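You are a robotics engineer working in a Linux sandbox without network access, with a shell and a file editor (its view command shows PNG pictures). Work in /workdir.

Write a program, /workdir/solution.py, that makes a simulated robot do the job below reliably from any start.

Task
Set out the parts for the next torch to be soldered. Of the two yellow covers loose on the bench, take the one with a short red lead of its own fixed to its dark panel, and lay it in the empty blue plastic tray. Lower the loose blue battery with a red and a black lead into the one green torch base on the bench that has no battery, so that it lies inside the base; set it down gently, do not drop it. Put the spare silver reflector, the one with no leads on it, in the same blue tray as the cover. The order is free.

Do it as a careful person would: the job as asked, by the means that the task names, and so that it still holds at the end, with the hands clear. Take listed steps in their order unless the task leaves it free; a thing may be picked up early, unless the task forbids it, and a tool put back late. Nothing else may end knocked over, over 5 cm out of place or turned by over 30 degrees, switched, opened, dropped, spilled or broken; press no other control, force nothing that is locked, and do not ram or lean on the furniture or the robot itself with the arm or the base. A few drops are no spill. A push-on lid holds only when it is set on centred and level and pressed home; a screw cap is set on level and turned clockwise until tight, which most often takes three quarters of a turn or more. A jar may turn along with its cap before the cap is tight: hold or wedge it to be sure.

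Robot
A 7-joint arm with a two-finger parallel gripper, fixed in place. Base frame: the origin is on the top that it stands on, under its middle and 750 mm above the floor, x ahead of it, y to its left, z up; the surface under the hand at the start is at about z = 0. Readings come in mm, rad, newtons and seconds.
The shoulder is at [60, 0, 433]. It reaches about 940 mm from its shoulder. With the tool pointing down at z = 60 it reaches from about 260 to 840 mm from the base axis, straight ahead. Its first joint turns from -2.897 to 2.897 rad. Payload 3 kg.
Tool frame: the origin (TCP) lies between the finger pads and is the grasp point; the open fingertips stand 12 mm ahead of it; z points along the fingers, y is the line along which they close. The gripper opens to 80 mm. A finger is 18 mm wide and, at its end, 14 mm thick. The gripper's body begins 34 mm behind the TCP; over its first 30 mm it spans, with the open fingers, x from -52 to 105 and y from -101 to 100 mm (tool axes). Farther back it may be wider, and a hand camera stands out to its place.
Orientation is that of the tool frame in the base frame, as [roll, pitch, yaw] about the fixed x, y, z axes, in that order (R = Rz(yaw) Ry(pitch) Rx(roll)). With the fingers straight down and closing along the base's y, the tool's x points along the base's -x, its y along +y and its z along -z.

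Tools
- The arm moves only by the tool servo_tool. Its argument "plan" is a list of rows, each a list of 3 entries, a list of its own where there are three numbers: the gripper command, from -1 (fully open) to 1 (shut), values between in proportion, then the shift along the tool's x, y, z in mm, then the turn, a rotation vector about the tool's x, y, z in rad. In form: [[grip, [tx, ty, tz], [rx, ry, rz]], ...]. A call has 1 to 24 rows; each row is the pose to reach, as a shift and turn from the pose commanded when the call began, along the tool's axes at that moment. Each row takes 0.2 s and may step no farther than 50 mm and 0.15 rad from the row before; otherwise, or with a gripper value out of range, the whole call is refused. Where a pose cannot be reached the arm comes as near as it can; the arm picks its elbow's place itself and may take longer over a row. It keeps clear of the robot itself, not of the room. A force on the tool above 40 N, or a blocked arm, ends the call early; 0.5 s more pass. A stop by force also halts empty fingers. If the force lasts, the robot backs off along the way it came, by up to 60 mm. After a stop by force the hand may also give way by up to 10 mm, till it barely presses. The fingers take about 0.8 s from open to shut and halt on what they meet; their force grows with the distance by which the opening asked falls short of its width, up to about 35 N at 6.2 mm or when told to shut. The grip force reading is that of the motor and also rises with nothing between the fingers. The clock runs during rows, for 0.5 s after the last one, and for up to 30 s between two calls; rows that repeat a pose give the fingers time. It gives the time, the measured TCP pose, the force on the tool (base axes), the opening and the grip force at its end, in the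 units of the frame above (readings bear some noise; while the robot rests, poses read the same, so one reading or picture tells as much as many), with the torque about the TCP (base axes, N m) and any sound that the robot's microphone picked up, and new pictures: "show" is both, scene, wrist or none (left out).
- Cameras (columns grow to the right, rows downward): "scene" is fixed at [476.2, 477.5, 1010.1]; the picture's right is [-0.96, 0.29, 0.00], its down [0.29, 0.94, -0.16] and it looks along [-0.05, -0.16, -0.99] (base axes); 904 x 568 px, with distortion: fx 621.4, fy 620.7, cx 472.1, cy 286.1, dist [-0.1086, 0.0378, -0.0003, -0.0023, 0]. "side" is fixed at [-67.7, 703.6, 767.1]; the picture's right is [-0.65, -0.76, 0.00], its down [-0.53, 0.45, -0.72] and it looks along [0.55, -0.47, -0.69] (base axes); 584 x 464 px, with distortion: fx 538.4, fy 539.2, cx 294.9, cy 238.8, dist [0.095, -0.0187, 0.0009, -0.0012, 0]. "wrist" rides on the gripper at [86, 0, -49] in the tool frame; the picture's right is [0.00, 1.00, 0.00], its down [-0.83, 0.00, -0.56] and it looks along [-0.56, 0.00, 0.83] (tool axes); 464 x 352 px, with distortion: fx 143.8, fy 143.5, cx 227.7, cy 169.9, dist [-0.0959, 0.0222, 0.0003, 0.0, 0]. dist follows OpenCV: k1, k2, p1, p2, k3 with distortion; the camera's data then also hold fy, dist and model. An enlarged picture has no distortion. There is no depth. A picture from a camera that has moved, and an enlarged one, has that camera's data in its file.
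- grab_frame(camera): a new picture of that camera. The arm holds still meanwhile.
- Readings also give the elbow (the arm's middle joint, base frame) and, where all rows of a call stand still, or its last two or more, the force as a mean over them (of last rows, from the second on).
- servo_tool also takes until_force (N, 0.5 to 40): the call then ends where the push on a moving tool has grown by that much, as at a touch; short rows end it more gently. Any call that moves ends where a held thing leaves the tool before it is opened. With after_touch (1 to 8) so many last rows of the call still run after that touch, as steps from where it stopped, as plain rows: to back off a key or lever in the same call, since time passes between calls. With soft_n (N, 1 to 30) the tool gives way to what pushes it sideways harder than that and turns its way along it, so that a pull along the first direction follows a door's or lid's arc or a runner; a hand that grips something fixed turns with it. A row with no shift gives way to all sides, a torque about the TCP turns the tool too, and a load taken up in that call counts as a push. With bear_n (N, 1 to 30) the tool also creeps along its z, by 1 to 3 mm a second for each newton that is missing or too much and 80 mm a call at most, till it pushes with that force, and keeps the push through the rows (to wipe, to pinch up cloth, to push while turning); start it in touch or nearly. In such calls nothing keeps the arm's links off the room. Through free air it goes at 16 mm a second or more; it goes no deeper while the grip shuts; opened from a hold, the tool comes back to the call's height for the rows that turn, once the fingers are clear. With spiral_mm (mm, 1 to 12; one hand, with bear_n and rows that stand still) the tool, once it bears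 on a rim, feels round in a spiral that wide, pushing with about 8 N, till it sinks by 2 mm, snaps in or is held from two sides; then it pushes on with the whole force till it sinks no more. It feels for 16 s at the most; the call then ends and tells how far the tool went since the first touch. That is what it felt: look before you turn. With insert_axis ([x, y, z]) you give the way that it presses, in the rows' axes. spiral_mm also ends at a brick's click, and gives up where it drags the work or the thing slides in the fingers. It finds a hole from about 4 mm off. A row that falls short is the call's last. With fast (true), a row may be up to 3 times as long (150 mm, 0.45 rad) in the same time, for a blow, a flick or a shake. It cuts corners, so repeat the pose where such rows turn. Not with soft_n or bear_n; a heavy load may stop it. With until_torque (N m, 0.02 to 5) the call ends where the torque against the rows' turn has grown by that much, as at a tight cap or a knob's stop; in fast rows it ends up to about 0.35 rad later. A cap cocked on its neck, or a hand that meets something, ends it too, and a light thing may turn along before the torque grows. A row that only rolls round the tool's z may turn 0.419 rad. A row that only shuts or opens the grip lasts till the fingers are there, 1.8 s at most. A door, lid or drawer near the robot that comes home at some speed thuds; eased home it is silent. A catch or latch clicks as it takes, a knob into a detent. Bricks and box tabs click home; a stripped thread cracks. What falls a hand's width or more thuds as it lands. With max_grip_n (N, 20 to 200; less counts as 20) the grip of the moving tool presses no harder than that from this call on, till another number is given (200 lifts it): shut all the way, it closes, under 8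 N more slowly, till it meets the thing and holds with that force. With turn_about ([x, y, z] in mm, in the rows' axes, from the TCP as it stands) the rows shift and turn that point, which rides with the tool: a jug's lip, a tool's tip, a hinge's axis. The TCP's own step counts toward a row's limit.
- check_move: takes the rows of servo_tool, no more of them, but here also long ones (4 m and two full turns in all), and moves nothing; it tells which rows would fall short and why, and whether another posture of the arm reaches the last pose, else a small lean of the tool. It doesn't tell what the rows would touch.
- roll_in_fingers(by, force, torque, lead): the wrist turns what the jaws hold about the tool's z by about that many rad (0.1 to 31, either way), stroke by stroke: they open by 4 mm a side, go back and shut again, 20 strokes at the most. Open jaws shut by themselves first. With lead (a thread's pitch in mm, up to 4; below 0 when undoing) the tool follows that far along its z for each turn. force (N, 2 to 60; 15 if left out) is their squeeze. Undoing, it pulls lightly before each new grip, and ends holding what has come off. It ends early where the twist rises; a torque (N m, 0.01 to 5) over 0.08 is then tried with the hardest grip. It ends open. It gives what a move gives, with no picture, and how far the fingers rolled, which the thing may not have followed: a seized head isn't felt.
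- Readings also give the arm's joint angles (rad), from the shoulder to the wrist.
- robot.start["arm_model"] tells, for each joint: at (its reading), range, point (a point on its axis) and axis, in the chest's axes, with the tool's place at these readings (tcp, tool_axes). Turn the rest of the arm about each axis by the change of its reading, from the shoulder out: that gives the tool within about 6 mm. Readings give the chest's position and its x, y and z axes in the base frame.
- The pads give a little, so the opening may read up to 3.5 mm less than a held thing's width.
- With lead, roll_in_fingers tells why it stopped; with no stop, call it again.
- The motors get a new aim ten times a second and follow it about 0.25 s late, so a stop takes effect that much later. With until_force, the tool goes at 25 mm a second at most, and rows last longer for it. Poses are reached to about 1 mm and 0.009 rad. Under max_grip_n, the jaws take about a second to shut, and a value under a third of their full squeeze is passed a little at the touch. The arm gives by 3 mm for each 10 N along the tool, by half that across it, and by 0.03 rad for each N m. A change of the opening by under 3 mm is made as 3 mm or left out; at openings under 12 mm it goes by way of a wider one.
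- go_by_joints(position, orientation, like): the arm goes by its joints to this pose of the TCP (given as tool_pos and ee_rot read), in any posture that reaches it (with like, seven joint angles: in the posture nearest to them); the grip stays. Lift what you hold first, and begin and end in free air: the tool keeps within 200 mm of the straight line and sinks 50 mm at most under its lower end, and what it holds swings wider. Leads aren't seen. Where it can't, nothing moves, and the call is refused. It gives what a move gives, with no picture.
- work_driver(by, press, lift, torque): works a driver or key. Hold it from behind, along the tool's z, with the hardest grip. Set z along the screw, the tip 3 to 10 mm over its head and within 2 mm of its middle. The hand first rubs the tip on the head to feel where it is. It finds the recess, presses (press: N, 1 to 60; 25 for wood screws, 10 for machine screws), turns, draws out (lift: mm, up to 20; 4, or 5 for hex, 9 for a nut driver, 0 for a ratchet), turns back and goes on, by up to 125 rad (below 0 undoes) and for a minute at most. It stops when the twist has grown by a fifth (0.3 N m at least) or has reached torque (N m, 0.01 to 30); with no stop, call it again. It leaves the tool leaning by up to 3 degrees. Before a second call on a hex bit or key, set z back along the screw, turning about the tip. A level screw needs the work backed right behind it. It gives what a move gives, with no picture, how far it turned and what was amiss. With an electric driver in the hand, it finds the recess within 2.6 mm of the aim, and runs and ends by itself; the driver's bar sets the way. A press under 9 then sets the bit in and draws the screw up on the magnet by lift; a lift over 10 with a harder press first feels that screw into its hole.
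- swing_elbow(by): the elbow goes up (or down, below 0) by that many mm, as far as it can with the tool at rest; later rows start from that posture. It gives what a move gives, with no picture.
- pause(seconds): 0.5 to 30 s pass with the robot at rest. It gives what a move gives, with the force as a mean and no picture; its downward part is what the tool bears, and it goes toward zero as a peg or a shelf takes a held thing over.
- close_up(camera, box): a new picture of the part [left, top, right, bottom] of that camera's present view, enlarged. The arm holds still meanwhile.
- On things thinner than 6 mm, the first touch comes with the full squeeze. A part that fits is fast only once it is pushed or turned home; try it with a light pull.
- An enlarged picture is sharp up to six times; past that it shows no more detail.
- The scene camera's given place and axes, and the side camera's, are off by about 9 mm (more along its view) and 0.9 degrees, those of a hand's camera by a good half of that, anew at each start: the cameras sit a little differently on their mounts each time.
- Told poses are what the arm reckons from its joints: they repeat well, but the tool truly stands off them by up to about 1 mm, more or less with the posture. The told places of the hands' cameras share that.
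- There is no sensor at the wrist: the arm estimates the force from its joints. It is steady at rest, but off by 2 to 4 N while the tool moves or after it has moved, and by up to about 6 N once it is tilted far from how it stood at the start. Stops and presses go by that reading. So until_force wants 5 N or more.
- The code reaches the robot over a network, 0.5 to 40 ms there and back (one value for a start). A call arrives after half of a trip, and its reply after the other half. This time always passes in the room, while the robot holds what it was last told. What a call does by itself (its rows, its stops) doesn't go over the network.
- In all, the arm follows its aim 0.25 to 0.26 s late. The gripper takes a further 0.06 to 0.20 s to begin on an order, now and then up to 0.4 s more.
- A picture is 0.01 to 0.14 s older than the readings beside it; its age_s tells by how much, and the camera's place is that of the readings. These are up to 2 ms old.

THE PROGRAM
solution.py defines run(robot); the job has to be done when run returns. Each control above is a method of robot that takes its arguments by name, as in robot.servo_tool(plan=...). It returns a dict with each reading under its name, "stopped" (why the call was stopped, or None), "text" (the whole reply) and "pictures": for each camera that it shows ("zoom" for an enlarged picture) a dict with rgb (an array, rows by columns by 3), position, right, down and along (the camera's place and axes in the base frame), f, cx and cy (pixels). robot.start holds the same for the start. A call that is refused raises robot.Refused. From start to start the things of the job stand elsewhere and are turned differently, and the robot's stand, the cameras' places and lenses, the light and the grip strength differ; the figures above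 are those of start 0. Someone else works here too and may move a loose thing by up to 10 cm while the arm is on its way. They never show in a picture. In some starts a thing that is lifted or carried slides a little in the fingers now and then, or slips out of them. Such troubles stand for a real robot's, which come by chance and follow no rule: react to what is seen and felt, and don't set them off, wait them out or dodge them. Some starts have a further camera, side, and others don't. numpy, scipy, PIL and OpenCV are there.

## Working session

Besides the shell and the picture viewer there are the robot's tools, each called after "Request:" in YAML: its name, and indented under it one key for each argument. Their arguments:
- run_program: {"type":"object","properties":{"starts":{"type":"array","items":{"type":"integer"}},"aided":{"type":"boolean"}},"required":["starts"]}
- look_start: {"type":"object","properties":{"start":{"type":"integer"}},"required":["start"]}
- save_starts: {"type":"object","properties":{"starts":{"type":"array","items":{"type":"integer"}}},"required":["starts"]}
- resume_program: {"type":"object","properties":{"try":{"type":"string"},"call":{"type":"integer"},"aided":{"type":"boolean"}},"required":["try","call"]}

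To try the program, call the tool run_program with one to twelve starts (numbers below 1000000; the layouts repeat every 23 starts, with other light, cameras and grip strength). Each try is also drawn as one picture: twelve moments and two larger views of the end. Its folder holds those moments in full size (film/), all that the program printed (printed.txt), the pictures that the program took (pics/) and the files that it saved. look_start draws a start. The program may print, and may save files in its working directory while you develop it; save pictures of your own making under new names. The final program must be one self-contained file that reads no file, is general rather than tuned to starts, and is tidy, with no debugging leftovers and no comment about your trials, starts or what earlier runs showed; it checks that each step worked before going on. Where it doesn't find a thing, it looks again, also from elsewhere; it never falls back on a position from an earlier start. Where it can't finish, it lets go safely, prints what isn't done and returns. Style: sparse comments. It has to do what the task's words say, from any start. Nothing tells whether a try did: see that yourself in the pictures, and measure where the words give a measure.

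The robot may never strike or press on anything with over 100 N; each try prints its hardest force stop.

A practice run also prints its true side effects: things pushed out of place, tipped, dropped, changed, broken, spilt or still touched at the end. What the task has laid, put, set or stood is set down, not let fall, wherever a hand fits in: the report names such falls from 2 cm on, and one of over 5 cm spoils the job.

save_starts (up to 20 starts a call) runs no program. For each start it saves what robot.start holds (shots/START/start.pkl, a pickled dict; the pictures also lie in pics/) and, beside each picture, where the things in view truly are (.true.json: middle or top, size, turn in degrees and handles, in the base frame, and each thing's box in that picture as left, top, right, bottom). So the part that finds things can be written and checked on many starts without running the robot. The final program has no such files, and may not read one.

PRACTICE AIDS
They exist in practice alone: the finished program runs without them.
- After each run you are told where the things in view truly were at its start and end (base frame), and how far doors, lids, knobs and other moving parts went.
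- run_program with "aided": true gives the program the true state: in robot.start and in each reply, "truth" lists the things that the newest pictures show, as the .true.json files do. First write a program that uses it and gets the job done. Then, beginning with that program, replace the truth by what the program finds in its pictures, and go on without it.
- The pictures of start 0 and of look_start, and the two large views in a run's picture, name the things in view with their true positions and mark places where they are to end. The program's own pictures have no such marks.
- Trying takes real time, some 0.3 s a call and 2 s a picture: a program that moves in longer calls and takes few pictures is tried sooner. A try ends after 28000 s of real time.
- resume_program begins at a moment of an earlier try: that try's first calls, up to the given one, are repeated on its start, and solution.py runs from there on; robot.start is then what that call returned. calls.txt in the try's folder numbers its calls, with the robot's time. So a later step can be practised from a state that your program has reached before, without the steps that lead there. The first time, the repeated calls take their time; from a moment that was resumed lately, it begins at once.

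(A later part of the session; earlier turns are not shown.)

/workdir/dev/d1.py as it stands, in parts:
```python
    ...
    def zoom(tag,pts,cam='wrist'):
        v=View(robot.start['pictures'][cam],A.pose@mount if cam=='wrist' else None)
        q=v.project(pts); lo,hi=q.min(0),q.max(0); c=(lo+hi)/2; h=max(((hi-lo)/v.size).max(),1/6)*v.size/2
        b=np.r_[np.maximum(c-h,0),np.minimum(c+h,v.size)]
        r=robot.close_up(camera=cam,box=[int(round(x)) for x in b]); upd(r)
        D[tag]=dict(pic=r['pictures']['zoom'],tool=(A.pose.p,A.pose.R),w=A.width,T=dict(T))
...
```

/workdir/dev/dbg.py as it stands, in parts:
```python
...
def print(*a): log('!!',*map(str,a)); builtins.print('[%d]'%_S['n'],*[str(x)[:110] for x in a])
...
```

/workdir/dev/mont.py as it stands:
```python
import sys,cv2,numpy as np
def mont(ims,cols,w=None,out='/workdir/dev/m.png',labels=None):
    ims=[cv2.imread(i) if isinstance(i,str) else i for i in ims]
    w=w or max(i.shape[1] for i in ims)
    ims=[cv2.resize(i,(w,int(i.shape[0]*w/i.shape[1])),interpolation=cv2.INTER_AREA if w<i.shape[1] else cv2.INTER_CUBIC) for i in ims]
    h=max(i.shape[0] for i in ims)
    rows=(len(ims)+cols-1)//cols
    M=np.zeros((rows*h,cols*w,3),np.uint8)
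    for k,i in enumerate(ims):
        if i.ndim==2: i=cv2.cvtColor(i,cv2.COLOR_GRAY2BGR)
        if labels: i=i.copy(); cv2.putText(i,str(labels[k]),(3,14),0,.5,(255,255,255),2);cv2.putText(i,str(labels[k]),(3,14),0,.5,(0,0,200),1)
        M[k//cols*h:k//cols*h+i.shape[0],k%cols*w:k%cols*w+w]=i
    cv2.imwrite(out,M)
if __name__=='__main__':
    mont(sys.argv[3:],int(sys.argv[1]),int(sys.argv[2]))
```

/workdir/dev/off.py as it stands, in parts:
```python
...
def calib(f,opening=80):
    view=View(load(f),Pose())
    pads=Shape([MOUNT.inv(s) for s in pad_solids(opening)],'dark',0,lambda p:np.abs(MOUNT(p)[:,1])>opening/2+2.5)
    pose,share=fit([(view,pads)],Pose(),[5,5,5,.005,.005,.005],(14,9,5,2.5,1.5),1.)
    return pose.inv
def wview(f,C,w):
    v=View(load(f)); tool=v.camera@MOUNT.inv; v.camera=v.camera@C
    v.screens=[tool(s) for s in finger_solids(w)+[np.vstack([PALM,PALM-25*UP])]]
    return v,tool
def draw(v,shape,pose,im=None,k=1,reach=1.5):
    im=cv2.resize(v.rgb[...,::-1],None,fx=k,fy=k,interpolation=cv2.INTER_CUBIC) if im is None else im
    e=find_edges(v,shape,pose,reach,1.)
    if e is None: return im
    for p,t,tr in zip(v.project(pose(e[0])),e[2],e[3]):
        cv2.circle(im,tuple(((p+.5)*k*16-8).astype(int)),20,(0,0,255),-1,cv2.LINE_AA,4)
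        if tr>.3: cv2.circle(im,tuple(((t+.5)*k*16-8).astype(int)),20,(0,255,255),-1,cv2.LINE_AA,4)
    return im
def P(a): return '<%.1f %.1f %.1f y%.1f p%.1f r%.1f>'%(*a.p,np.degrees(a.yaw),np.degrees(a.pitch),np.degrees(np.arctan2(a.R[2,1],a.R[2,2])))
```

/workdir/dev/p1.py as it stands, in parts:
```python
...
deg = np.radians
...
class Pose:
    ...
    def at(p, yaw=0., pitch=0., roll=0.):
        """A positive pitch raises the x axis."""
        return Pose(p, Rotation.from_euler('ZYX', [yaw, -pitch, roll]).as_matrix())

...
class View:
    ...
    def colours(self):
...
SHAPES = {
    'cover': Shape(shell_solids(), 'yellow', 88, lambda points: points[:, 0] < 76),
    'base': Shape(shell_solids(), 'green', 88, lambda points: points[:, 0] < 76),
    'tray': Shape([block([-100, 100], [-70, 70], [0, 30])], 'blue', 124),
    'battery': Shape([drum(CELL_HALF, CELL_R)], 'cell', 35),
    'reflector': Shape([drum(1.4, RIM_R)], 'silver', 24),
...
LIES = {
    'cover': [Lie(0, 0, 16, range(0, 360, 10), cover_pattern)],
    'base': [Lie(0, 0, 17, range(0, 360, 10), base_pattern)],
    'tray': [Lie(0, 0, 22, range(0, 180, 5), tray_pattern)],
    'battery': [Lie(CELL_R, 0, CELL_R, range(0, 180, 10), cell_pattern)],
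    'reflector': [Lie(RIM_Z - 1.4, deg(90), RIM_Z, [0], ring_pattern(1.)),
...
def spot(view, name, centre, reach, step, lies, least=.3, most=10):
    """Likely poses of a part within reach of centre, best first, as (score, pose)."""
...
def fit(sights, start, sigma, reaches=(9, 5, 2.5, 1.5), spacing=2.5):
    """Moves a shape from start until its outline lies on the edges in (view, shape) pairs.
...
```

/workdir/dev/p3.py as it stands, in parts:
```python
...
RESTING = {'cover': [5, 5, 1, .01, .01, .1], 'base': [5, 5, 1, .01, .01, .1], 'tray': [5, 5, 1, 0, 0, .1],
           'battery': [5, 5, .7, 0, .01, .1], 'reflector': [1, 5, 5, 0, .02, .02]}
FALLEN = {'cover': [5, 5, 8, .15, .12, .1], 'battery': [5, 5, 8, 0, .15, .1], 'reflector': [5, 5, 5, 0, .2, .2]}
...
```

```bash
cd /workdir; grep -v '  fit' runs/014_start9/log.txt | cut -c1-230 | sed -n 1,75p
```

```text
  2   4.6 survey -> None
  4   8.3   calibrate -> None [2.6, -1.4, 10.3] 0.97
  5   8.3  look_over [230.5, -225.2, 0.0] -> . [-1.1, 0.2, 0.1, 2.7, -0.0, 0.6, 0.0]
  6   8.3  examine tray <233.5 -231.2 0.0 y100.0 p0.0 r0.0> -> <233.2 -232.4 1.0 y98.4 p0.0 r0.0> | None true [232.0, -231.0, 15.0] 8.00 0
  8  13.2  look_over [275.5, -801.2, 0.0] -> . [-1.3, 1.1, 0.2, 1.0, -0.5, 0.9, -1.7]
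  9  13.2  examine cover <281.5 -807.2 0.0 y-100.0 p0.0 r0.0> -> None | None true [487.0, -704.0, 10.0] -96.00 175
 10  13.2  examine cover <326.5 -882.2 0.0 y160.0 p0.0 r0.0> -> None | None true [487.0, -704.0, 10.0] -96.00 175
 11  13.2  examine cover <212.5 -861.2 0.0 y0.0 p0.0 r0.0> -> None | None true [487.0, -704.0, 10.0] -96.00 175
 13  16.0  look_over [479.5, -696.2, 0.0] -> . [-1.1, 1.1, 0.2, 1.1, -0.6, 0.9, -1.7]
 14  16.0  examine cover <488.5 -702.2 0.0 y-90.0 p0.0 r0.0> -> <487.3 -702.5 -0.5 y-95.4 p-0.9 r-0.1> | None true [487.0, -704.0, 10.0] -96.00 175
 14  16.0    options ((4.53 [321.1, 7.1, 7.9] 783.03) (4.65 [140.4, 0.9, -7.9] 771.40))
 15  16.0  choose (300) -> (<-50.0 0.0 19.7 y0.0 p8.0 r-172.0> 54 (33 45) 1.20)
 18  20.0  confirm cover -> True | <486.9 -702.6 -0.2 y-95.3 p-1.9 r-0.8> true [487.0, -704.0, 10.0] -96.00 175
 20  23.4  lower <491.8 -653.5 21.1 y-95.2 p6.1 r-172.8> 4 6 -> -0.15 [-0.4, 0.4, 1.9] 54.10 [-1.2, 1.4, 0.4, 0.9, -0.5, 0.7, -2.3]
 23  26.1  check_hold -> None slide [0.7, 0.3, -0.7] [-0.0, 0.5, 0.2] w 38.20 z 60.40
 23  26.1    options ((18.23 [159.6, 7.5, 8.0] 326.69) (18.25 [152.8, 7.5, 8.0] 344.70))
 24  26.1  choose ((18.25 <262.3 -279.1 23.4 y98.7 p7.5 r-172.0> <255.0 -229.2 4.0 y98.4 p0.0 r0.0>) (24.93 <247.7 -179.2 23.4 y-81.3 p7.5 r-172.0> <255.0 -229.2 4.0 y-81.6 p0.0 r0.0>) (18.23 <218.8 -285.5 23.4 y98.7 p7.5 r-172.0>
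 27  32.3  check_hold -> None slide [1.1, 0.5, -0.5] [-2.7, 0.8, 0.2] w 38.20 z 63.10
 28  32.3  confirm tray -> True | <233.2 -232.3 0.7 y98.3 p0.0 r0.0> true [232.0, -231.0, 15.0] 8.00 0
 30  35.5   lower <219.7 -285.6 33.6 y98.6 p7.2 r-169.3> 4 6 -> -0.68 [0.9, 0.2, 0.2] 38.20 [-0.7, 0.6, -0.2, 2.7, 0.2, 0.1, 0.3]
 31  38.8    stop stopped in row 14: the force on the tool changed by as much as was asked; the commanded po [219.6, -286.0, 22.8] [-0.5, 0.6, 0.7] 38.20
 32  40.0    stop stopped in row 4: the force on the tool changed by as much as was asked; the commanded pos [219.4, -285.6, 22.6] [-1.1, 0.6, 0.0] 38.20
 32  40.0   lower <219.7 -285.6 17.6 y98.6 p7.2 r-169.3> 1 5 -> 5.02 [-1.1, 0.6, 0.0] 38.20 [-0.7, 0.7, -0.2, 2.6, 0.2, 0.0, 0.3]
 34  42.6  set_down <211.4 -235.5 3.7 y98.3 p0.0 r0.0> -> -0.98
 34  42.6 into_tray cover -> False
 37  45.8  look_over [233.2, -232.3, 0.7] -> . [-0.6, 0.2, -0.4, 2.7, 0.2, 0.6, 0.0]
 38  45.8  examine tray <233.2 -232.3 0.0 y100.0 p0.0 r0.0> -> <233.7 -232.9 0.7 y98.6 p0.0 r0.0> | <233.2 -232.3 0.7 y98.3 p0.0 r0.0> true [232.0, -231.0, 15.0] 9.00 0
 39  45.8  look_over [211.2, -235.5, 2.6] -> . [-0.6, 0.2, -0.4, 2.7, 0.2, 0.6, 0.0]
 40  45.8  examine cover <211.2 -235.5 0.0 y100.0 p0.0 r0.0> -> <214.1 -235.2 -0.3 y98.9 p-4.0 r-5.6> | <211.2 -235.5 2.6 y98.1 p-0.2 r0.1> true [212.0, -233.0, 12.0] 98.00 176
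 40  45.8 into_tray cover -> True
 42  49.5  look_over [194.5, -570.2, 26.6] -> . [-1.0, 0.9, -0.4, 1.5, 0.4, 1.1, -0.0]
 43  49.5  examine reflector <196.5 -578.2 26.6 y0.0 p90.0 r0.0> -> <197.8 -579.7 28.8 y84.5 p89.9 r-84.5> | None true [198.0, -578.0, 14.0] -32.00 0
 43  49.5    options ((0.01 [226.6, 0.0, -0.0] 595.84) (0.09 [241.6, 0.0, -0.0] 595.84))
 44  49.5  choose (72) -> (<-1.5 0.0 -0.0 y89.9 p60.0 r-90.0> 64 (39 50) 0.01)
 47  53.9  confirm reflector -> True | <198.0 -579.1 26.7 y-141.0 p89.4 r141.0> true [198.0, -578.0, 14.0] -32.00 0
 49  57.1  lower <198.0 -579.1 25.2 y150.0 p-0.2 r179.3> 4 6 -> -0.09 [1.1, 1.1, 1.3] 64.00 [-1.2, 0.9, -0.1, 1.9, 0.3, 0.4, -1.0]
 52  59.7  check_hold -> None slide [0.7, 0.4, 0.1] [0.1, -0.3, -0.0] w 44.50 z 65.20
 52  59.7    options ((0.46 [222.9, 0.3, -0.2] 326.69) (0.48 [237.9, 0.3, -0.2] 326.62))
 53  59.7  choose (840) -> <272.3 -247.3 30.3 y23.6 p90.0 r0.0>
 55  63.0  check_hold -> None slide [0.2, 0.4, -0.0] [0.1, -0.1, 0.0] w 44.50 z 68.90
 56  63.0  confirm tray -> True | <233.7 -232.5 0.1 y98.6 p0.0 r0.0> true [232.0, -231.0, 15.0] 9.00 0
 58  66.2   lower <272.5 -247.4 38.2 y173.6 p0.2 r179.8> 4 6 -> -0.38 [0.4, -1.1, 2.1] 44.50 [-0.9, 0.6, 0.1, 2.7, 0.3, -0.3, -1.0]
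 59  69.3    stop stopped in row 13: the force on the tool changed by as much as was asked; the commanded po [272.5, -247.3, 27.1] [-0.1, 0.7, 1.5] 44.50
 60  70.3    stop stopped in row 2: the force on the tool changed by as much as was asked; the commanded pos [272.5, -247.2, 27.1] [-0.1, 0.8, 1.5] 44.50
 60  70.3   lower <272.5 -247.4 22.2 y173.6 p0.2 r179.8> 1 5 -> 4.92 [-0.1, 0.8, 1.5] 44.50 [-0.9, 0.7, 0.1, 2.7, 0.3, -0.3, -1.0]
 62  72.9  set_down <272.3 -246.9 29.7 y23.6 p90.0 r0.0> -> -1.08
 62  72.9 into_tray reflector -> False
 65  76.1  look_over [233.7, -232.5, 0.1] -> . [-0.3, 0.1, -0.5, 2.7, -0.2, 0.5, -0.4]
 66  76.1  examine tray <233.7 -232.5 0.0 y100.0 p0.0 r0.0> -> <234.1 -231.4 1.5 y98.4 p0.0 r0.0> | <233.7 -232.5 0.1 y98.6 p0.0 r0.0> true [232.0, -231.0, 15.0] 9.00 0
 68  77.8  look_over [272.3, -246.7, 28.6] -> . [-0.3, 0.2, -0.4, 2.6, 0.0, 0.6, -0.4]
 69  77.8  examine reflector <272.3 -246.7 26.6 y0.0 p90.0 r0.0> -> <272.9 -247.4 30.3 y45.9 p89.8 r-45.9> | <272.3 -246.7 28.6 y103.1 p89.7 r-79.5> true [272.0, -247.0, 17.0] -9.00 0
 69  77.8 into_tray reflector -> True
 71  81.4  look_over [365.5, -486.2, 0.0] -> . [-0.6, 0.8, -0.4, 1.6, 0.2, 1.0, -0.5]
 72  81.4  examine base <371.5 -492.2 0.0 y100.0 p0.0 r0.0> -> <370.4 -491.8 0.3 y97.7 p-0.6 r-0.1> | None true [369.0, -490.0, 11.0] 98.00 4
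 74  85.8  look_over [422.5, -774.2, 9.0] -> . [-1.0, 1.1, -0.1, 1.0, -0.2, 0.8, -2.1]
 75  85.8  examine battery <430.5 -782.2 9.0 y110.0 p0.0 r0.0> -> <430.1 -780.0 9.6 y-70.9 p0.1 r0.0> | None true [430.0, -781.0, 9.0] -71.00 11
 75  85.8    options ((8.92 [353.5, 28.1, 0.0] 834.49) (9.45 [353.5, 28.1, 0.0] 837.47))
 76  85.8  choose (86) -> (<-29.0 0.0 8.6 y0.0 p28.0 r180.0> 32 (13 22) 5.94)
 79  90.2  confirm battery -> True | <429.7 -780.3 9.0 y-71.0 p0.6 r0.0> true [430.0, -781.0, 9.0] -71.00 11
 81  93.7  lower <420.2 -752.8 17.3 y-71.0 p28.6 r-180.0> 4 6 -> 0.10 [-0.6, 0.4, 1.6] 32.20 [-1.2, 1.6, 0.1, 0.7, -0.3, 0.4, -2.8]
 84  96.1  check_hold -> None slide [0.9, 0.3, -0.9] [0.1, 3.8, -0.3] w 16.90 z 56.50
 85  96.1    options ((0.57 [208.5, 24.2, -0.0] 665.34) (0.59 [237.7, 24.2, -0.0] 703.25))
 86  96.1  choose (900) -> <312.7 -588.0 9.0 y143.3 p0.0 r0.0>
 88 102.0  check_hold -> None slide [0.7, 0.3, -0.2] [0.1, 2.5, -0.2] w 16.90 z 58.80
 91 105.1   lower <335.8 -605.8 28.3 y143.0 p25.5 r180.0> 4 6 -> -0.21 [-0.1, -1.5, 2.0] 16.90 [-0.8, 1.3, -0.5, 1.0, 0.3, 1.3, -0.6]
 92 108.5    stop stopped in row 14: the force on the tool changed by as much as was asked; the commanded po [336.3, -606.2, 17.9] [2.0, -0.6, 2.2] 16.90
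 93 110.0    stop stopped in row 5: the force on the tool changed by as much as was asked; the commanded pos [336.4, -606.2, 18.0] [1.6, -0.7, 2.7] 16.90
 93 110.0   lower <335.8 -605.8 12.3 y143.0 p25.5 r180.0> 1 5 -> 5.69 [1.6, -0.7, 2.7] 16.90 [-0.8, 1.4, -0.5, 1.0, 0.3, 1.3, -0.5]
 95 112.6  set_down <312.7 -588.0 9.0 y143.3 p0.0 r0.0> -> -0.31
 95 112.6 into_base battery -> False
 98 116.2  look_over [370.4, -491.8, 0.3] -> . [-0.5, 0.8, -0.5, 1.6, 0.3, 1.0, -0.6]
 99 116.2  examine base <370.4 -491.8 0.0 y100.0 p0.0 r0.0> -> <370.5 -491.9 0.1 y97.8 p-0.5 r-0.1> | <370.4 -491.8 0.3 y97.7 p-0.6 r-0.1> true [369.0, -490.0, 11.0] 98.00 4
101 118.4  look_over [313.3, -588.5, 8.7] -> . [-0.8, 1.0, -0.5, 1.2, 0.3, 1.2, -0.6]
102 118.4  examine battery <313.3 -590.5 9.0 y140.0 p0.0 r0.0> -> <313.5 -589.1 9.6 y142.9 p0.0 r-0.0> | <313.3 -588.5 8.7 y143.3 p-0.0 r0.3> true [313.0, -588.0, 9.0] 143.00 11
102 118.4    options ((0.00 [299.6, -0.0, -0.0] 641.30) (1.92 [119.6, 0.0, 0.0] 641.30))
```

```bash
cd /workdir; grep -v '  fit' runs/014_start0/log.txt | cut -c1-230 | sed -n '/examine base/,$p' | head -50
```

```text
 68  83.5  examine base <531.8 256.5 0.0 y130.0 p0.0 r0.0> -> <531.1 255.9 -0.4 y128.1 p0.6 r-0.2> | None true [531.0, 257.0, 11.0] 128.00 5
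 70  87.3  look_over [720.8, 468.5, 9.0] -> . [0.6, 1.2, 0.4, 0.9, -0.7, 1.1, -1.4]
 71  87.3  examine battery <732.8 480.5 9.0 y20.0 p0.0 r0.0> -> <731.2 481.1 9.2 y19.2 p-0.0 r-0.0> | None true [731.0, 480.0, 9.0] 19.00 11
 71  87.3    options ((6.36 [342.9, 20.0, -0.0] 798.08) (6.67 [342.9, 28.0, -0.0] 798.08))
 72  87.3  choose (86) -> (<-29.0 0.0 8.4 y0.0 p20.0 r180.0> 32 (13 22) 5.66)
 75  92.2  confirm battery -> True | <731.1 481.2 9.0 y19.1 p0.2 r0.0> true [731.0, 480.0, 9.0] 19.00 11
 77  95.6  lower <703.7 471.7 17.3 y19.1 p20.2 r-180.0> 4 6 -> -0.26 [-0.1, -1.6, 0.5] 31.90 [0.4, 1.4, 0.4, 0.9, -0.9, 0.5, -2.4]
 80  98.3  check_hold -> None slide [-1.9, 0.2, -0.2] [-0.1, 3.9, 0.3] w 17.10 z 57.20
 81  98.3    options ((0.51 [238.3, 16.1, 0.0] 629.73) (0.52 [238.3, 16.1, 0.0] 629.73))
 82  98.3  choose (900) -> <582.3 326.5 9.0 y-88.0 p0.0 r0.0>
 84 103.3  check_hold -> None slide [-1.8, 0.1, -0.2] [-0.1, 3.4, 0.1] w 17.10 z 59.30
 87 106.5   lower <581.4 353.1 29.4 y-87.8 p16.6 r-180.0> 4 6 -> -0.29 [0.2, -1.8, 1.2] 17.10 [0.5, 1.0, 0.2, 1.6, -0.6, 0.8, -0.6]
 88 109.3    stop stopped in row 11: the force on the tool changed by as much as was asked; the commanded po [581.3, 353.4, 21.0] [0.0, -2.9, 3.3] 17.10
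 89 111.6    stop stopped in row 9: the force on the tool changed by as much as was asked; the commanded pos [581.4, 354.2, 17.2] [-0.9, -3.1, 1.4] 17.10
 90 113.0    stop stopped in row 4: the force on the tool changed by as much as was asked; the commanded pos [581.4, 354.2, 17.2] [-0.9, -3.1, 1.5] 17.10
 90 113.0   lower <581.4 353.1 13.4 y-87.8 p16.6 r-180.0> 1 5 -> 3.81 [-0.9, -3.1, 1.5] 17.10 [0.5, 1.0, 0.2, 1.6, -0.6, 0.8, -0.6]
 92 115.7  set_down <582.3 326.5 9.0 y-88.0 p0.0 r0.0> -> -2.19
 92 115.7 into_base battery -> False
 95 119.0  look_over [531.1, 255.9, -0.4] -> . [0.4, 0.6, 0.2, 2.0, -0.5, 0.8, -0.6]
 96 119.0  examine base <531.1 255.9 0.0 y130.0 p0.0 r0.0> -> <531.7 255.6 -0.4 y128.2 p0.6 r-0.3> | <531.1 255.9 -0.4 y128.1 p0.6 r-0.2> true [531.0, 257.0, 11.0] 128.00 5
 98 121.1  look_over [582.3, 327.6, 6.9] -> . [0.5, 0.8, 0.2, 1.6, -0.5, 1.0, -0.6]
 99 121.1  examine battery <582.3 325.6 9.0 y90.0 p0.0 r0.0> -> <582.4 326.0 9.1 y-88.0 p-0.0 r0.0> | <582.3 327.6 6.9 y-88.1 p0.1 r-0.1> true [582.0, 326.0, 9.0] -88.00 11
 99 121.1    options ((0.00 [330.0, 0.0, 0.0] 615.71) (1.42 [150.0, -0.0, -0.0] 615.71))
100 121.1  choose (86) -> (<0.0 0.0 15.5 y90.0 p0.0 r180.0> 80 (60 69) 0.00)
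103 126.3  confirm battery -> True | <582.3 326.1 9.1 y-88.0 p-0.3 r0.0> true [582.0, 326.0, 9.0] -88.00 11
105 129.7  lower <582.4 326.0 24.6 y2.0 p0.0 r-179.7> 4 6 -> -0.01 [1.1, -1.8, 1.1] 79.70 [0.1, 1.0, 0.4, 1.8, -0.8, 0.5, -2.1]
108 132.6  check_hold -> None slide [-1.7, -0.0, 1.2] [0.6, -0.0, 0.7] w 63.90 z 64.80
110 137.9  check_hold -> None slide [-2.3, 0.2, 1.2] [0.4, -0.0, 1.1] w 63.90 z 69.20
111 137.9  confirm base -> True | <531.3 256.4 1.4 y128.1 p0.8 r-0.5> true [531.0, 257.0, 11.0] 128.00 5
113 141.0   lower <554.8 228.8 41.5 y-140.8 p-0.6 r174.8> 4 6 -> 0.27 [-0.5, -1.0, 1.4] 63.90 [0.3, 0.8, 0.1, 2.1, -0.1, 0.3, -0.3]
114 144.3   lower <554.8 228.8 29.5 y-140.8 p-0.6 r174.8> 1 12 -> 2.77 [-1.9, -1.4, 8.8] 63.90 [0.3, 0.8, 0.1, 2.1, -0.1, 0.3, -0.3]
116 148.3  set_down <555.7 231.6 15.0 y128.2 p4.8 r-0.5> -> 0.77
116 148.3 into_base battery -> False
119 151.3  look_over [531.3, 256.4, 1.4] -> . [0.4, 0.7, 0.1, 1.8, -0.2, 1.0, -0.1]
120 151.3  examine base <531.3 253.4 0.0 y130.0 p0.0 r0.0> -> <531.5 253.1 -1.1 y128.9 p0.3 r-0.2> | <531.3 256.4 1.4 y128.1 p0.8 r-0.5> true [532.0, 254.0, 11.0] 129.00 6
121 151.3  look_over [556.5, 231.8, 15.7] -> . [0.4, 0.7, 0.1, 1.8, -0.2, 1.0, -0.1]
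122 151.3  examine battery <556.5 225.8 9.0 y130.0 p0.0 r0.0> -> <556.8 227.3 10.0 y129.1 p-0.0 r-0.0> | <556.5 231.8 15.7 y128.4 p4.5 r-0.3> true [557.0, 228.0, 17.0] 129.00 10
122 151.3 into_base battery -> True
124 154.7  look_over [307.2, 341.2, 0.7] -> . [0.7, 0.4, 0.3, 2.2, -0.3, 0.8, -0.0]
125 154.7  examine tray <307.2 341.2 0.0 y170.0 p0.0 r0.0> -> <306.6 340.9 0.5 y171.2 p0.0 r0.0> | <307.2 341.2 0.7 y171.2 p0.0 r0.0> true [307.0, 341.0, 15.0] -99.00 0
126 154.7  look_over [315.7, 362.8, -2.3] -> . [0.7, 0.4, 0.3, 2.2, -0.3, 0.8, -0.0]
127 154.7  examine cover <315.7 359.8 0.0 y170.0 p0.0 r0.0> -> <315.2 360.5 -5.7 y170.2 p-0.1 r5.3> | <315.7 362.8 -2.3 y170.1 p-0.5 r0.3> true [313.0, 362.0, 12.0] 170.00 176
127 154.7 into_tray cover -> True
129 156.8  look_over [322.0, 301.9, 29.7] -> . [0.6, 0.4, 0.3, 2.3, -0.3, 0.7, -0.0]
130 156.8  examine reflector <322.0 301.9 26.6 y0.0 p90.0 r0.0> -> <321.5 301.9 29.6 y100.8 p89.9 r-100.8> | <322.0 301.9 29.7 y121.7 p89.9 r-121.7> true [322.0, 302.0, 17.0] -154.00 0
130 156.8 into_tray reflector -> True
130 156.8 into_base battery -> True
130 156.8 !! All three parts are in place.
```

```bash
cd /workdir; grep -v '  fit' runs/014_start9/log.txt | cut -c1-260 | sed -n 76,112p; for s in 2 5 21; do grep -v '  fit' runs/014_start$s/log.txt | cut -c1-200 | grep -A5 'confirm base'; done; ls runs/014_start0/pics | tail -32 | grep png | tr '\n' ' '
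```

```text
103 118.4  choose (86) -> (<0.0 0.0 15.5 y90.0 p0.0 r180.0> 80 (60 69) 0.00)
106 123.4  confirm battery -> True | <313.2 -588.9 9.6 y143.1 p0.3 r-0.0> true [313.0, -588.0, 9.0] 143.00 11
108 126.7  lower <313.3 -588.9 25.1 y-126.9 p-0.0 r179.7> 4 6 -> 0.25 [0.2, -0.6, 0.1] 79.80 [-1.1, 1.0, -0.1, 1.7, 0.2, 0.5, -2.2]
111 129.6  check_hold -> None slide [0.1, 0.2, 0.7] [-0.7, 0.0, -0.6] w 63.70 z 64.80
113 132.2  check_hold -> None slide [-0.3, 0.6, 0.6] [0.8, 0.0, 1.0] w 63.70 z 71.10
114 132.2  confirm base -> True | <370.4 -491.6 0.9 y97.7 p-0.1 r0.1> true [369.0, -490.0, 11.0] 98.00 4
116 135.1   lower <378.9 -526.9 41.0 y-171.2 p0.1 r175.3> 4 6 -> 0.26 [0.7, -0.4, 1.4] 63.70 [-0.8, 0.9, -0.2, 1.8, 0.4, 0.6, -1.4]
117 138.6    stop stopped in row 14: the force on the tool changed by as much as was asked; the commanded po [378.9, -527.1, 32.8] [-1.2, 1.6, 3.0] 63.70
118 140.1   lower <378.9 -526.9 29.0 y-171.2 p0.1 r175.3> 1 12 -> 3.46 [-1.0, 3.0, 9.1] 63.70 [-0.8, 1.0, -0.2, 1.8, 0.4, 0.5, -1.4]
120 143.5  set_down <379.0 -525.0 15.0 y97.7 p3.9 r0.1> -> 1.46
120 143.5 into_base battery -> False
123 146.6  look_over [370.4, -491.6, 0.9] -> . [-0.4, 0.7, -0.4, 1.9, 0.1, 0.7, -1.1]
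124 146.6  examine base <370.4 -491.6 0.0 y100.0 p0.0 r0.0> -> <370.1 -494.0 -0.8 y99.1 p-1.0 r-0.2> | <370.4 -491.6 0.9 y97.7 p-0.1 r0.1> true [369.0, -492.0, 11.0] 99.00 4
126 148.1  look_over [379.3, -526.1, 16.4] -> . [-0.5, 0.7, -0.4, 1.8, 0.1, 0.8, -1.2]
127 148.1  examine battery <379.3 -528.1 9.0 y100.0 p0.0 r0.0> -> <379.1 -527.0 15.1 y99.3 p0.7 r0.0> | <379.3 -526.1 16.4 y97.9 p3.2 r0.1> true [378.0, -527.0, 16.0] 99.00 12
127 148.1 into_base battery -> True
129 151.2  look_over [234.1, -231.4, 1.5] -> . [0.1, 0.1, -0.7, 2.9, -0.5, 0.4, -0.6]
130 151.2  examine tray <234.1 -231.4 0.0 y100.0 p0.0 r0.0> -> <234.0 -230.7 1.4 y98.4 p0.0 r0.0> | <234.1 -231.4 1.5 y98.4 p0.0 r0.0> true [232.0, -231.0, 15.0] 9.00 0
131 151.2  look_over [214.1, -235.2, -0.3] -> . [0.1, 0.1, -0.7, 2.9, -0.5, 0.4, -0.6]
132 151.2  examine cover <214.1 -235.2 0.0 y100.0 p0.0 r0.0> -> None | <214.1 -235.2 -0.3 y98.9 p-4.0 r-5.6> true [212.0, -233.0, 12.0] 98.00 176
133 151.2  examine cover <202.1 -118.2 0.0 y-90.0 p0.0 r0.0> -> None | <214.1 -235.2 -0.3 y98.9 p-4.0 r-5.6> true [212.0, -233.0, 12.0] 98.00 176
134 151.2  examine cover <145.1 -178.2 0.0 y0.0 p0.0 r0.0> -> None | <214.1 -235.2 -0.3 y98.9 p-4.0 r-5.6> true [212.0, -233.0, 12.0] 98.00 176
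137 158.4  survey -> None
141 165.6  look_over [275.5, -801.2, 0.0] -> . [-1.0, 1.1, -0.3, 1.0, 0.0, 0.9, -1.9]
142 165.6  examine cover <284.5 -807.2 0.0 y-100.0 p0.0 r0.0> -> None | <214.1 -235.2 -0.3 y98.9 p-4.0 r-5.6> true [212.0, -233.0, 12.0] 98.00 176
143 165.6  examine cover <329.5 -864.2 0.0 y180.0 p0.0 r0.0> -> None | <214.1 -235.2 -0.3 y98.9 p-4.0 r-5.6> true [212.0, -233.0, 12.0] 98.00 176
144 165.6  examine cover <215.5 -861.2 0.0 y0.0 p0.0 r0.0> -> None | <214.1 -235.2 -0.3 y98.9 p-4.0 r-5.6> true [212.0, -233.0, 12.0] 98.00 176
146 171.4  look_over [212.5, -228.2, 0.0] -> . [-0.5, -0.0, -0.4, 3.0, -1.5, 0.2, -0.5]
147 171.4  examine cover <212.5 -234.2 0.0 y100.0 p0.0 r0.0> -> None | <214.1 -235.2 -0.3 y98.9 p-4.0 r-5.6> true [212.0, -233.0, 12.0] 98.00 176
148 171.4  examine cover <203.5 -117.2 0.0 y-90.0 p0.0 r0.0> -> None | <214.1 -235.2 -0.3 y98.9 p-4.0 r-5.6> true [212.0, -233.0, 12.0] 98.00 176
149 171.4  examine cover <146.5 -177.2 0.0 y0.0 p0.0 r0.0> -> None | <214.1 -235.2 -0.3 y98.9 p-4.0 r-5.6> true [212.0, -233.0, 12.0] 98.00 176
150 173.2   TEXT out of reach, approached as far as the arm can: row 2 (row 2: the arm would meet the robot's body; short by 3.0 mm and 0.105 rad)
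150 173.2 !! a move fell short
151 173.2  look_over [234.0, -230.7, 1.4] -> . [-0.5, -0.0, -0.3, 3.0, -1.5, 0.3, -0.5]
152 173.2  examine tray <234.0 -230.7 0.0 y100.0 p0.0 r0.0> -> <232.8 -230.0 1.1 y98.3 p0.0 r0.0> | <234.0 -230.7 1.4 y98.4 p0.0 r0.0> true [232.0, -231.0, 15.0] 9.00 0
153 173.2  look_over [214.1, -235.2, -0.3] -> . [-0.5, -0.0, -0.3, 3.0, -1.5, 0.3, -0.5]
154 173.2  examine cover <211.1 -235.2 0.0 y100.0 p0.0 r0.0> -> None | <214.1 -235.2 -0.3 y98.9 p-4.0 r-5.6> true [212.0, -233.0, 12.0] 98.00 176
116 135.6  confirm base -> True | <599.0 376.7 2.0 y93.8 p0.1 r-0.6> true [598.0, 376.0, 11.0] 94.00 4
118 138.6   lower <606.8 340.9 43.0 y4.3 p0.6 r-176.3> 4 6 -> 0.26 [0.3, 0.7, -0.1] 63.60 [0.5, 0.9, 0.1, 1.7, -0.0, 0.4, -2.7]
119 141.9   lower <606.8 340.9 31.0 y4.3 p0.6 r-176.3> 1 12 -> 0.76 [-1.3, 0.8, 1.3] 63.60 [0.5, 1.0, 0.1, 1.7, -0.0, 0.4, -2.7]
121 144.5  set_down <605.2 342.6 15.9 y93.9 p4.1 r-0.6> -> -1.24
121 144.5 into_base battery -> False
124 147.6  look_over [599.0, 376.7, 2.0] -> . [0.8, 0.5, -0.2, 2.2, -0.3, 0.2, -2.3]
109 126.4  confirm base -> True | <645.0 254.3 0.2 y-88.8 p-0.2 r-1.1> true [645.0, 254.0, 11.0] -89.00 4
111 129.3   lower <639.2 290.3 41.7 y-179.4 p1.1 r-175.9> 4 6 -> 0.07 [-1.1, 1.2, 1.7] 63.90 [0.5, 1.0, -0.0, 1.6, -0.0, 0.6, 0.5]
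112 132.7   lower <639.2 290.3 29.7 y-179.4 p1.1 r-175.9> 1 12 -> 2.07 [1.4, 1.0, 5.9] 63.90 [0.5, 1.0, -0.0, 1.6, -0.0, 0.6, 0.5]
114 135.7  set_down <640.6 288.5 14.4 y-88.7 p3.8 r-1.1> -> 0.07
114 135.7 into_base battery -> False
117 138.7  look_over [645.0, 254.3, 0.2] -> . [0.3, 1.0, 0.0, 1.3, 0.1, 1.2, 0.4]
122 150.3  confirm base -> True | <543.1 -215.6 0.5 y65.4 p0.4 r1.6> true [543.0, -216.0, 11.0] 65.00 4
124 153.4   lower <529.7 -248.8 41.6 y155.9 p1.5 r175.3> 4 6 -> 0.10 [-2.2, -0.4, -1.2] 63.80 [1.8, -1.1, -2.4, 2.0, -1.2, 0.6, 0.6]
125 156.8   lower <529.7 -248.8 29.6 y155.9 p1.5 r175.3> 1 12 -> 0.90 [-0.4, -1.8, 2.6] 63.80 [1.8, -1.1, -2.4, 2.0, -1.2, 0.6, 0.6]
127 159.6  set_down <532.8 -248.7 14.1 y65.3 p4.4 r1.6> -> -1.10
127 159.6 into_base battery -> False
130 162.7  look_over [543.1, -215.6, 0.5] -> . [1.9, -1.0, -2.2, 1.7, -0.8, 1.2, 0.5]
116_wrist.png 117_zoom.png 122_zoom.png 128_zoom.png 131_zoom.png 132_zoom.png 141_wrist.png 142_zoom.png 143_wrist.png 144_zoom.png 147_wrist.png 148_zoom.png 149_wrist.png 150_zoom.png 152_wrist.png 153_zoom.png 
```

```bash
cd /workdir; sed -n 148,160p runs/014_start9/calls.txt; ls runs/014_start9/pics | grep png | sed -n 42,62p | tr '\n' ' '; grep -n -B3 -A1 '^132' runs/014_start9/log.txt | cut -c1-150; python3 dev/mont.py 3 460 runs/014_start0/pics/{097,102}_wrist.png runs/014_start0/map081.png runs/014_start0/pics/101_zoom.png runs/014_start0/pics/116_wrist.png runs/014_start0/pics/117_zoom.png; ls runs/014_start0/pics | grep png | sed -n 22,34p | tr '\n' ' '
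```

```text
148 171.8 s close_up
149 172.0 s close_up
150 173.2 s servo_tool
151 173.2 s grab_frame
152 173.3 s close_up
153 173.4 s grab_frame
154 173.6 s close_up
155 173.8 s close_up
156 174.0 s close_up
157 175.0 s servo_tool
158 175.0 s grab_frame
159 175.1 s close_up
160 175.2 s grab_frame
117_zoom.png 119_wrist.png 120_zoom.png 125_zoom.png 130_zoom.png 133_zoom.png 134_zoom.png 144_wrist.png 145_zoom.png 148_wrist.png 149_zoom.png 151_wrist.png 152_zoom.png 153_wrist.png 154_zoom.png 155_zoom.png 156_zoom.png 160_scene.png 161_scene.png 164_wrist.png 165_zoom.png 140-130 151.2     fit blue 1 0.94 moved 1.63
141-130 151.2  examine tray <234.1 -231.4 0.0 y100.0 p0.0 r0.0> -> <234.0 -230.7 1.4 y98.4 p0.0 r0.0> | <234.1 -231.4 1.5 y98.4 p0.0 r0.0> true [232.0
142-131 151.2  look_over [214.1, -235.2, -0.3] -> . [0.1, 0.1, -0.7, 2.9, -0.5, 0.4, -0.6]
143:132 151.2     fit yellow 1 0.44 moved 1.40
144:132 151.2     fit yellow 1 0.47 moved 3.12
145:132 151.2  examine cover <214.1 -235.2 0.0 y100.0 p0.0 r0.0> -> None | <214.1 -235.2 -0.3 y98.9 p-4.0 r-5.6> true [212.0, -233.0, 12.0] 98.00 176
146-133 151.2     fit yellow 1 0.11 moved 4.84
061_zoom.png 062_zoom.png 073_wrist.png 074_zoom.png 076_wrist.png 077_zoom.png 080_wrist.png 081_zoom.png 083_wrist.png 084_zoom.png 089_zoom.png 095_zoom.png 096_wrist.png [ WARN:0@0.007] global loadsave.cpp:275 findDecoder imread_('runs/014_start0/pics/097_wrist.png'): can't open/read file: check file path/integrity
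[ WARN:0@0.007] global loadsave.cpp:275 findDecoder imread_('runs/014_start0/pics/102_wrist.png'): can't open/read file: check file path/integrity
[ WARN:0@0.010] global loadsave.cpp:275 findDecoder imread_('runs/014_start0/pics/101_zoom.png'): can't open/read file: check file path/integrity
Traceback (most recent call last):
  File "/workdir/dev/mont.py", line 15, in <module>
    mont(sys.argv[3:],int(sys.argv[1]),int(sys.argv[2]))
    ~~~~^^^^^^^^^^^^^^^^^^^^^^^^^^^^^^^^^^^^^^^^^^^^^^^^
  File "/workdir/dev/mont.py", line 5, in mont
    ims=[cv2.resize(i,(w,int(i.shape[0]*w/i.shape[1])),interpolation=cv2.INTER_AREA if w<i.shape[1] else cv2.INTER_CUBIC) for i in ims]
                             ^^^^^^^
AttributeError: 'NoneType' object has no attribute 'shape'
```

```bash
cd /workdir; ls runs/014_start0/pics | grep png | sed -n 34,40p | tr '\n' ' '; python3 - <<'EOF'
import cv2
m=cv2.imread('runs/014_start0/map081.png')
# crop x 400..900,y 150..600
H=m.shape[0]
c=lambda v:int((v+1100)/4)
cv2.imwrite('dev/a.png',cv2.resize(m[H-c(600):H-c(150),c(380):c(950)],None,fx=4,fy=4,interpolation=cv2.INTER_NEAREST))
EOF
python3 dev/mont.py 3 460 runs/014_start0/pics/{080,083,096}_wrist.png dev/a.png runs/014_start0/pics/081_zoom.png  runs/014_start9/pics/154_zoom.png
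```

```text
096_wrist.png 100_zoom.png 101_wrist.png 113_wrist.png 114_zoom.png 116_wrist.png 117_zoom.png 
```

View /workdir/dev/m.png

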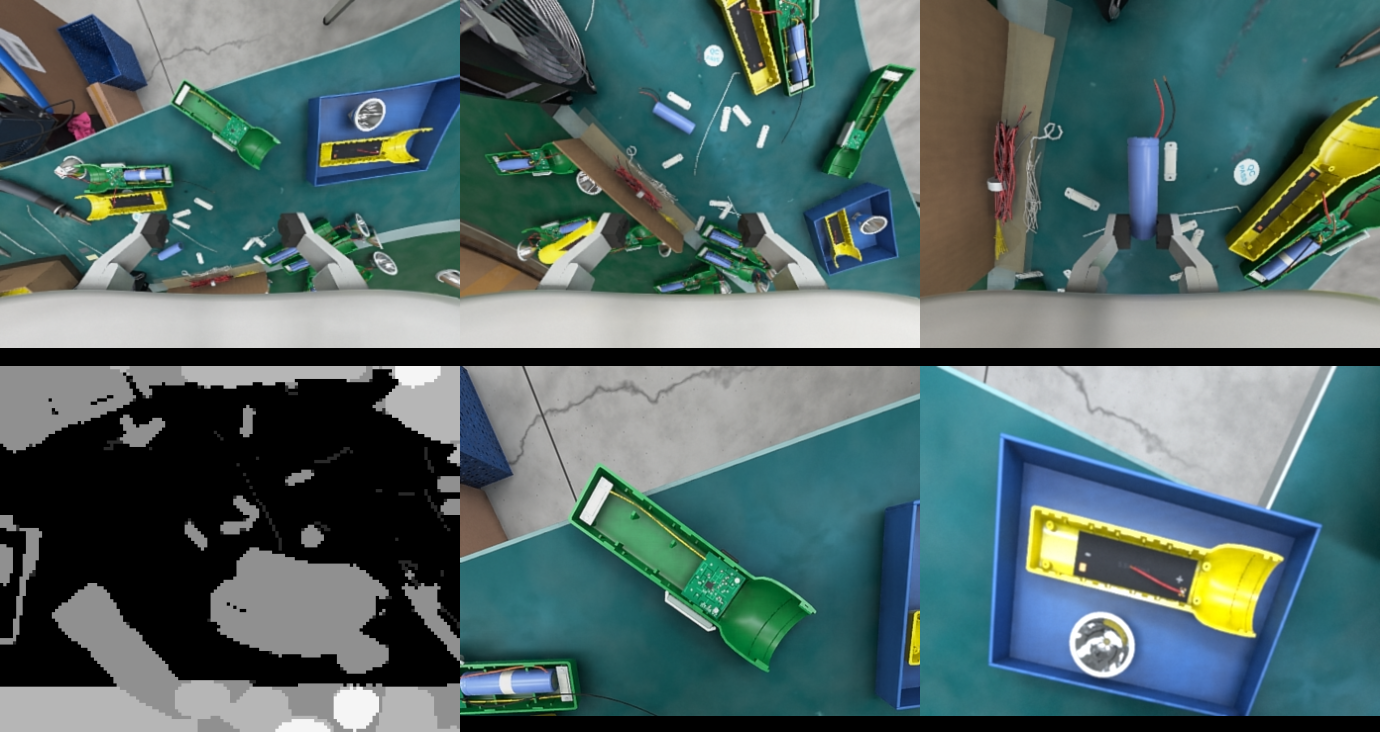

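```bash
cd /workdir/dev; cat > u3.py <<'EOF'
from off import *
import glob
R='../runs/014_start9/pics/'
C=calib(sorted(glob.glob(R+'*zoom.png'))[0]); print(C.p)
ims=[]
for n in('154',):
    v,tool=wview(R+n+'_zoom.png',C,80)
    st=spot(v,'cover',[214,-235],25,1.5,LIES['cover'])[0][1]
    for sg in RESTING,FALLEN:
        p,s=fit([(v,SHAPES['cover'])],st,sg['cover']); print(P(p),s)
        ims.append(draw(v,SHAPES['cover'],p,k=2))
    ims.append(cv2.cvtColor((v.colours['yellow']*255*(.5+.5*v.open)).astype(np.uint8),cv2.COLOR_GRAY2BGR))
    ims.append(draw(v,SHAPES['cover'],Pose.at([213,-233,3],deg(98)),k=2))
    print(v.rgb[125:175:2,200])
mont(ims,2,700)
EOF
python3 u3.py
cat > ../solution.py <<'EOF'
import numpy as np
def run(robot):
    s=robot.start
    print(s['text'][:420]); 
    for row in ([0,0,0],[0,0,-10],[0,0,-27]):
        try:
            r=robot.servo_tool(plan=[[-1,row,[0,0,0]]]); print(row,r['tool_pos'],r['ee_rot'],r['stopped'])
        except robot.Refused as e: print(row,e)
EOF
```

```text
[ 2.14 -1.65 10.76]
<214.1 -234.4 -1.0 y99.1 p-1.0 r-0.4> 0.433420191962637
<215.7 -233.1 0.5 y99.8 p-3.0 r-3.9> 0.47133110310237847
[[ 77 106 160]
 [ 78 107 163]
 [ 83 113 168]
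 [ 84 114 171]
 [ 87 119 178]
 [ 87 121 180]
 [ 88 122 180]
 [ 90 123 180]
 [ 90 121 177]
 [ 92 123 177]
 [ 95 126 182]
 [ 98 129 185]
 [100 132 187]
 [103 134 187]
 [106 138 191]
 [110 142 197]
 [111 145 200]
 [118 149 199]
 [145 165 173]
 [253 255 184]
 [248 244 135]
 [163 151  31]
 [208 199  66]
 [180 172  45]
 [126 118   1]]
```

View /workdir/dev/m.png

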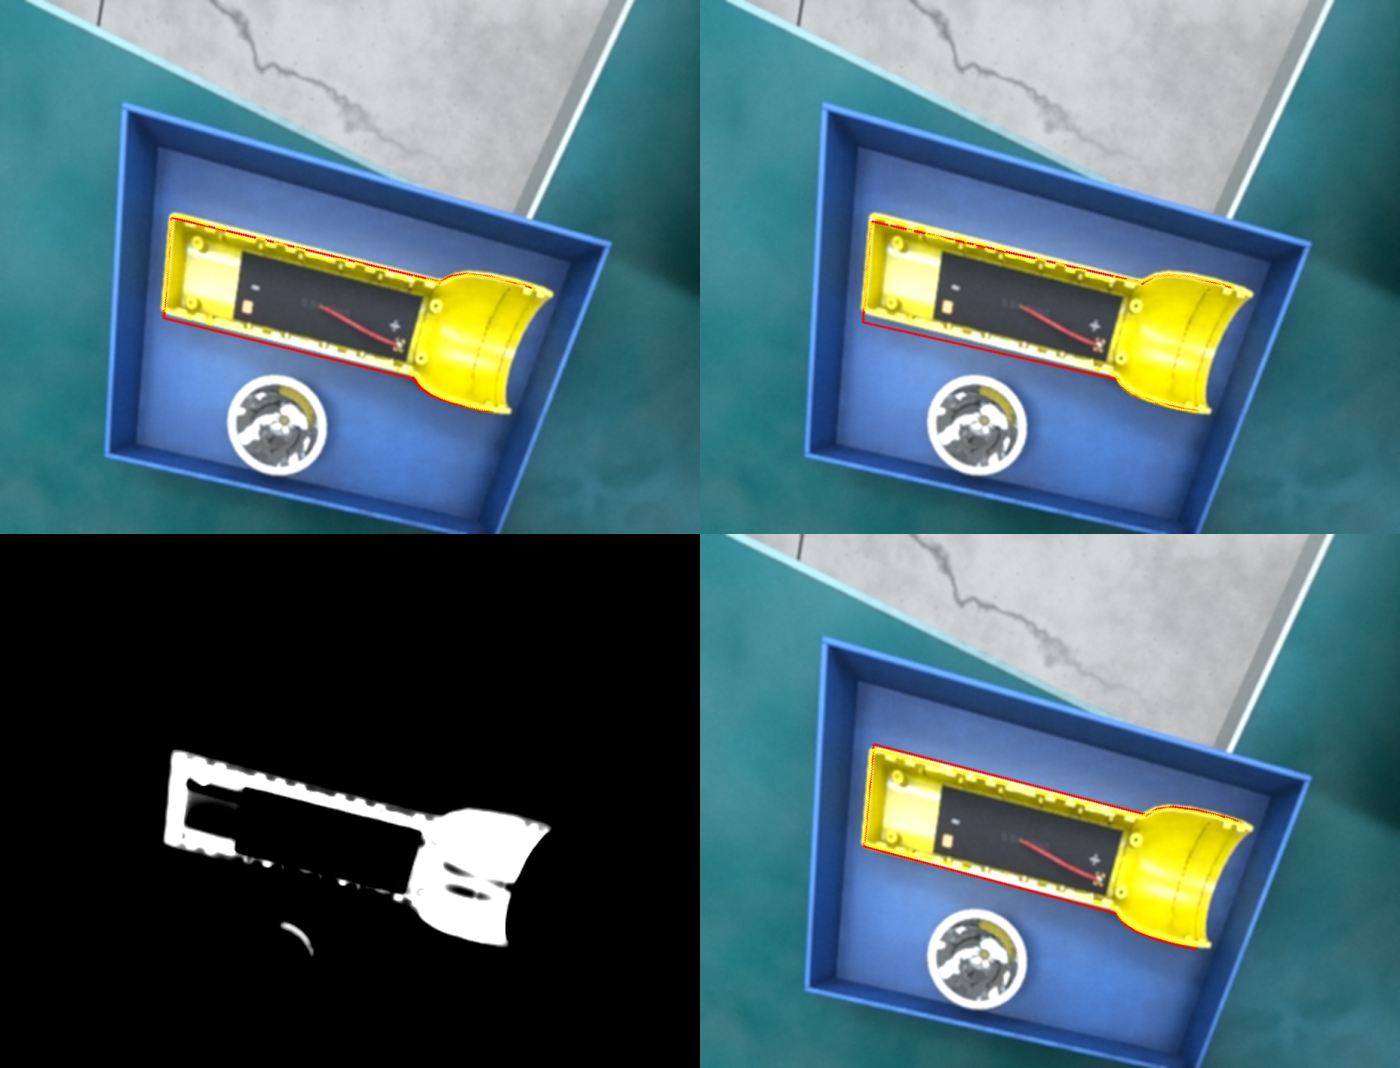

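Request:
resume_program:
  try: "014_start9"
  call: 150
  aided: true

```text
start 9: the program ran to its end; ended at 175 s after 3 calls; force stops 0; side effects: none; picture: runs/015_start9/film.png
truly, at the start (base frame, mm): cover with a red lead middle [487.0, -704.0, 10.0], turned -96.0 degrees; finished goods tray middle [232.0, -231.0, 15.0], turned 8.0 degrees; wired battery middle [430.0, -781.0, 9.0], turned -71.0 degrees; empty torch base middle [369.0, -490.0, 11.0], turned 98.0 degrees; spare reflector middle [198.0, -578.0, 14.0], turned -32.0 degrees; reflector middle [480.0, -373.0, 17.0], turned to -0.0 degrees (shut 0.0, open 360.0); reflector lead middle [468.0, -442.0, 26.0], turned to -0.0 degrees (shut 0.0, open 360.0); reflector middle [528.0, -337.0, 17.0], turned to -0.1 degrees (shut 0.0, open 360.0); battery clip middle [367.0, -526.0, 14.0], slid to -0.0 (shut 0.0, open 2.0); conveyor switch middle [522.0, -56.0, 69.0], turned to -24.0 degrees (shut -24.0, open 24.0); green torch base middle [491.0, -507.0, 11.0], turned 114.0 degrees; green torch base middle [540.0, -463.0, 11.0], turned 110.0 degrees; reflector lead middle [590.0, -431.0, 19.0], turned to 0.0 degrees (shut 0.0, open 360.0); reflector middle [606.0, -399.0, 15.0], turned to -0.0 degrees (shut 0.0, open 360.0); reflector middle [631.0, -305.0, 15.0], turned to 0.0 degrees (shut 0.0, open 360.0); reflector lead middle [641.0, -327.0, 17.0], turned to 0.0 degrees (shut 0.0, open 360.0)
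truly, at the end (base frame, mm): cover with a red lead middle [212.0, -233.0, 12.0], turned 98.0 degrees; finished goods tray middle [232.0, -231.0, 15.0], turned 9.0 degrees; wired battery middle [378.0, -527.0, 16.0], turned 99.0 degrees; empty torch base middle [369.0, -492.0, 11.0], turned 99.0 degrees; spare reflector middle [272.0, -247.0, 17.0], turned -9.0 degrees; conveyor switch middle [522.0, -56.0, 69.0], turned to -24.0 degrees (shut -24.0, open 24.0); grey soldering station plug middle [434.0, 70.0, 14.0], turned -90.0 degrees; grey station feed button middle [323.0, 156.0, 54.0], slid to -0.0 (shut 0.0, open 3.0); reflector middle [480.0, -373.0, 17.0], turned to -0.0 degrees (shut 0.0, open 360.0); reflector lead middle [476.0, -399.0, 20.0], turned to 0.0 degrees (shut 0.0, open 360.0); reflector lead middle [460.0, -420.0, 25.0], turned to 0.0 degrees (shut 0.0, open 360.0); torch button middle [345.0, -481.0, 17.0], slid to -0.0 (shut 0.0, open 2.0); reflector middle [528.0, -337.0, 17.0], turned to -0.1 degrees (shut 0.0, open 360.0); reflector lead middle [525.0, -363.0, 19.0], turned to 0.0 degrees (shut 0.0, open 360.0); grey station temperature dial middle [314.0, 190.0, 48.0], turned to 162.0 degrees (shut 0.0, open 270.0); grey soldering station cord middle [443.0, 120.0, 8.0]
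truly, parts that move: reflector turns from 0 (shut) to 360 (open) degrees: -0 at the start, -0 to -0 on the way, -0 at the end; reflector lead turns from 0 (shut) to 360 (open) degrees: -0 at the start, -0 to -0 on the way, -0 at the end; reflector turns from 0 (shut) to 360 (open) degrees: -0.1 at the start, -0.1 to -0.1 on the way, -0.1 at the end; battery clip slides from 0 (shut) to 2 (open) mm: -0 at the start, -0 to 1.5 on the way, 1.4 at the end; conveyor switch turns from -24 (shut) to 24 (open) degrees: -24 at the start, -24 to -24 on the way, -24 at the end; reflector lead turns from 0 (shut) to 360 (open) degrees: 0 at the start, 0 to 0 on the way, 0 at the end; reflector turns from 0 (shut) to 360 (open) degrees: -0 at the start, -0 to -0 on the way, -0 at the end; reflector turns from 0 (shut) to 360 (open) degrees: 0 at the start, 0 to 0 on the way, 0 at the end
t: 173.2
tool_pos: [241.5, -165.4, 162.6]
ee_rot: [-3.136, -0.264, -2.061]
ft_force: [1.4, 0.0, 1.2]
ft_torque: [0.05, 0.13, 0.18]
width: 79.8
finger_force: 0.0
joint angles: [-0.538, -0.028, -0.349, 3.03, -1.456, 0.251, -0.531]
elbow: [104.0, -59.0, 750.9]
out of reach, approached as far as the arm can: row 2 (row 2: the arm would meet the robot's body; short by 3.0 mm and 0.105 rad)
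joints allow a turn about the to
[0, 0, 0] [241.6, -165.4, 162.6] [-3.137, -0.263, -2.06] None
[0, 0, -10] [241.6, -165.4, 162.6] [-3.137, -0.263, -2.06] None
[0, 0, -27] [241.6, -165.4, 162.6] [-3.137, -0.263, -2.06] None
```

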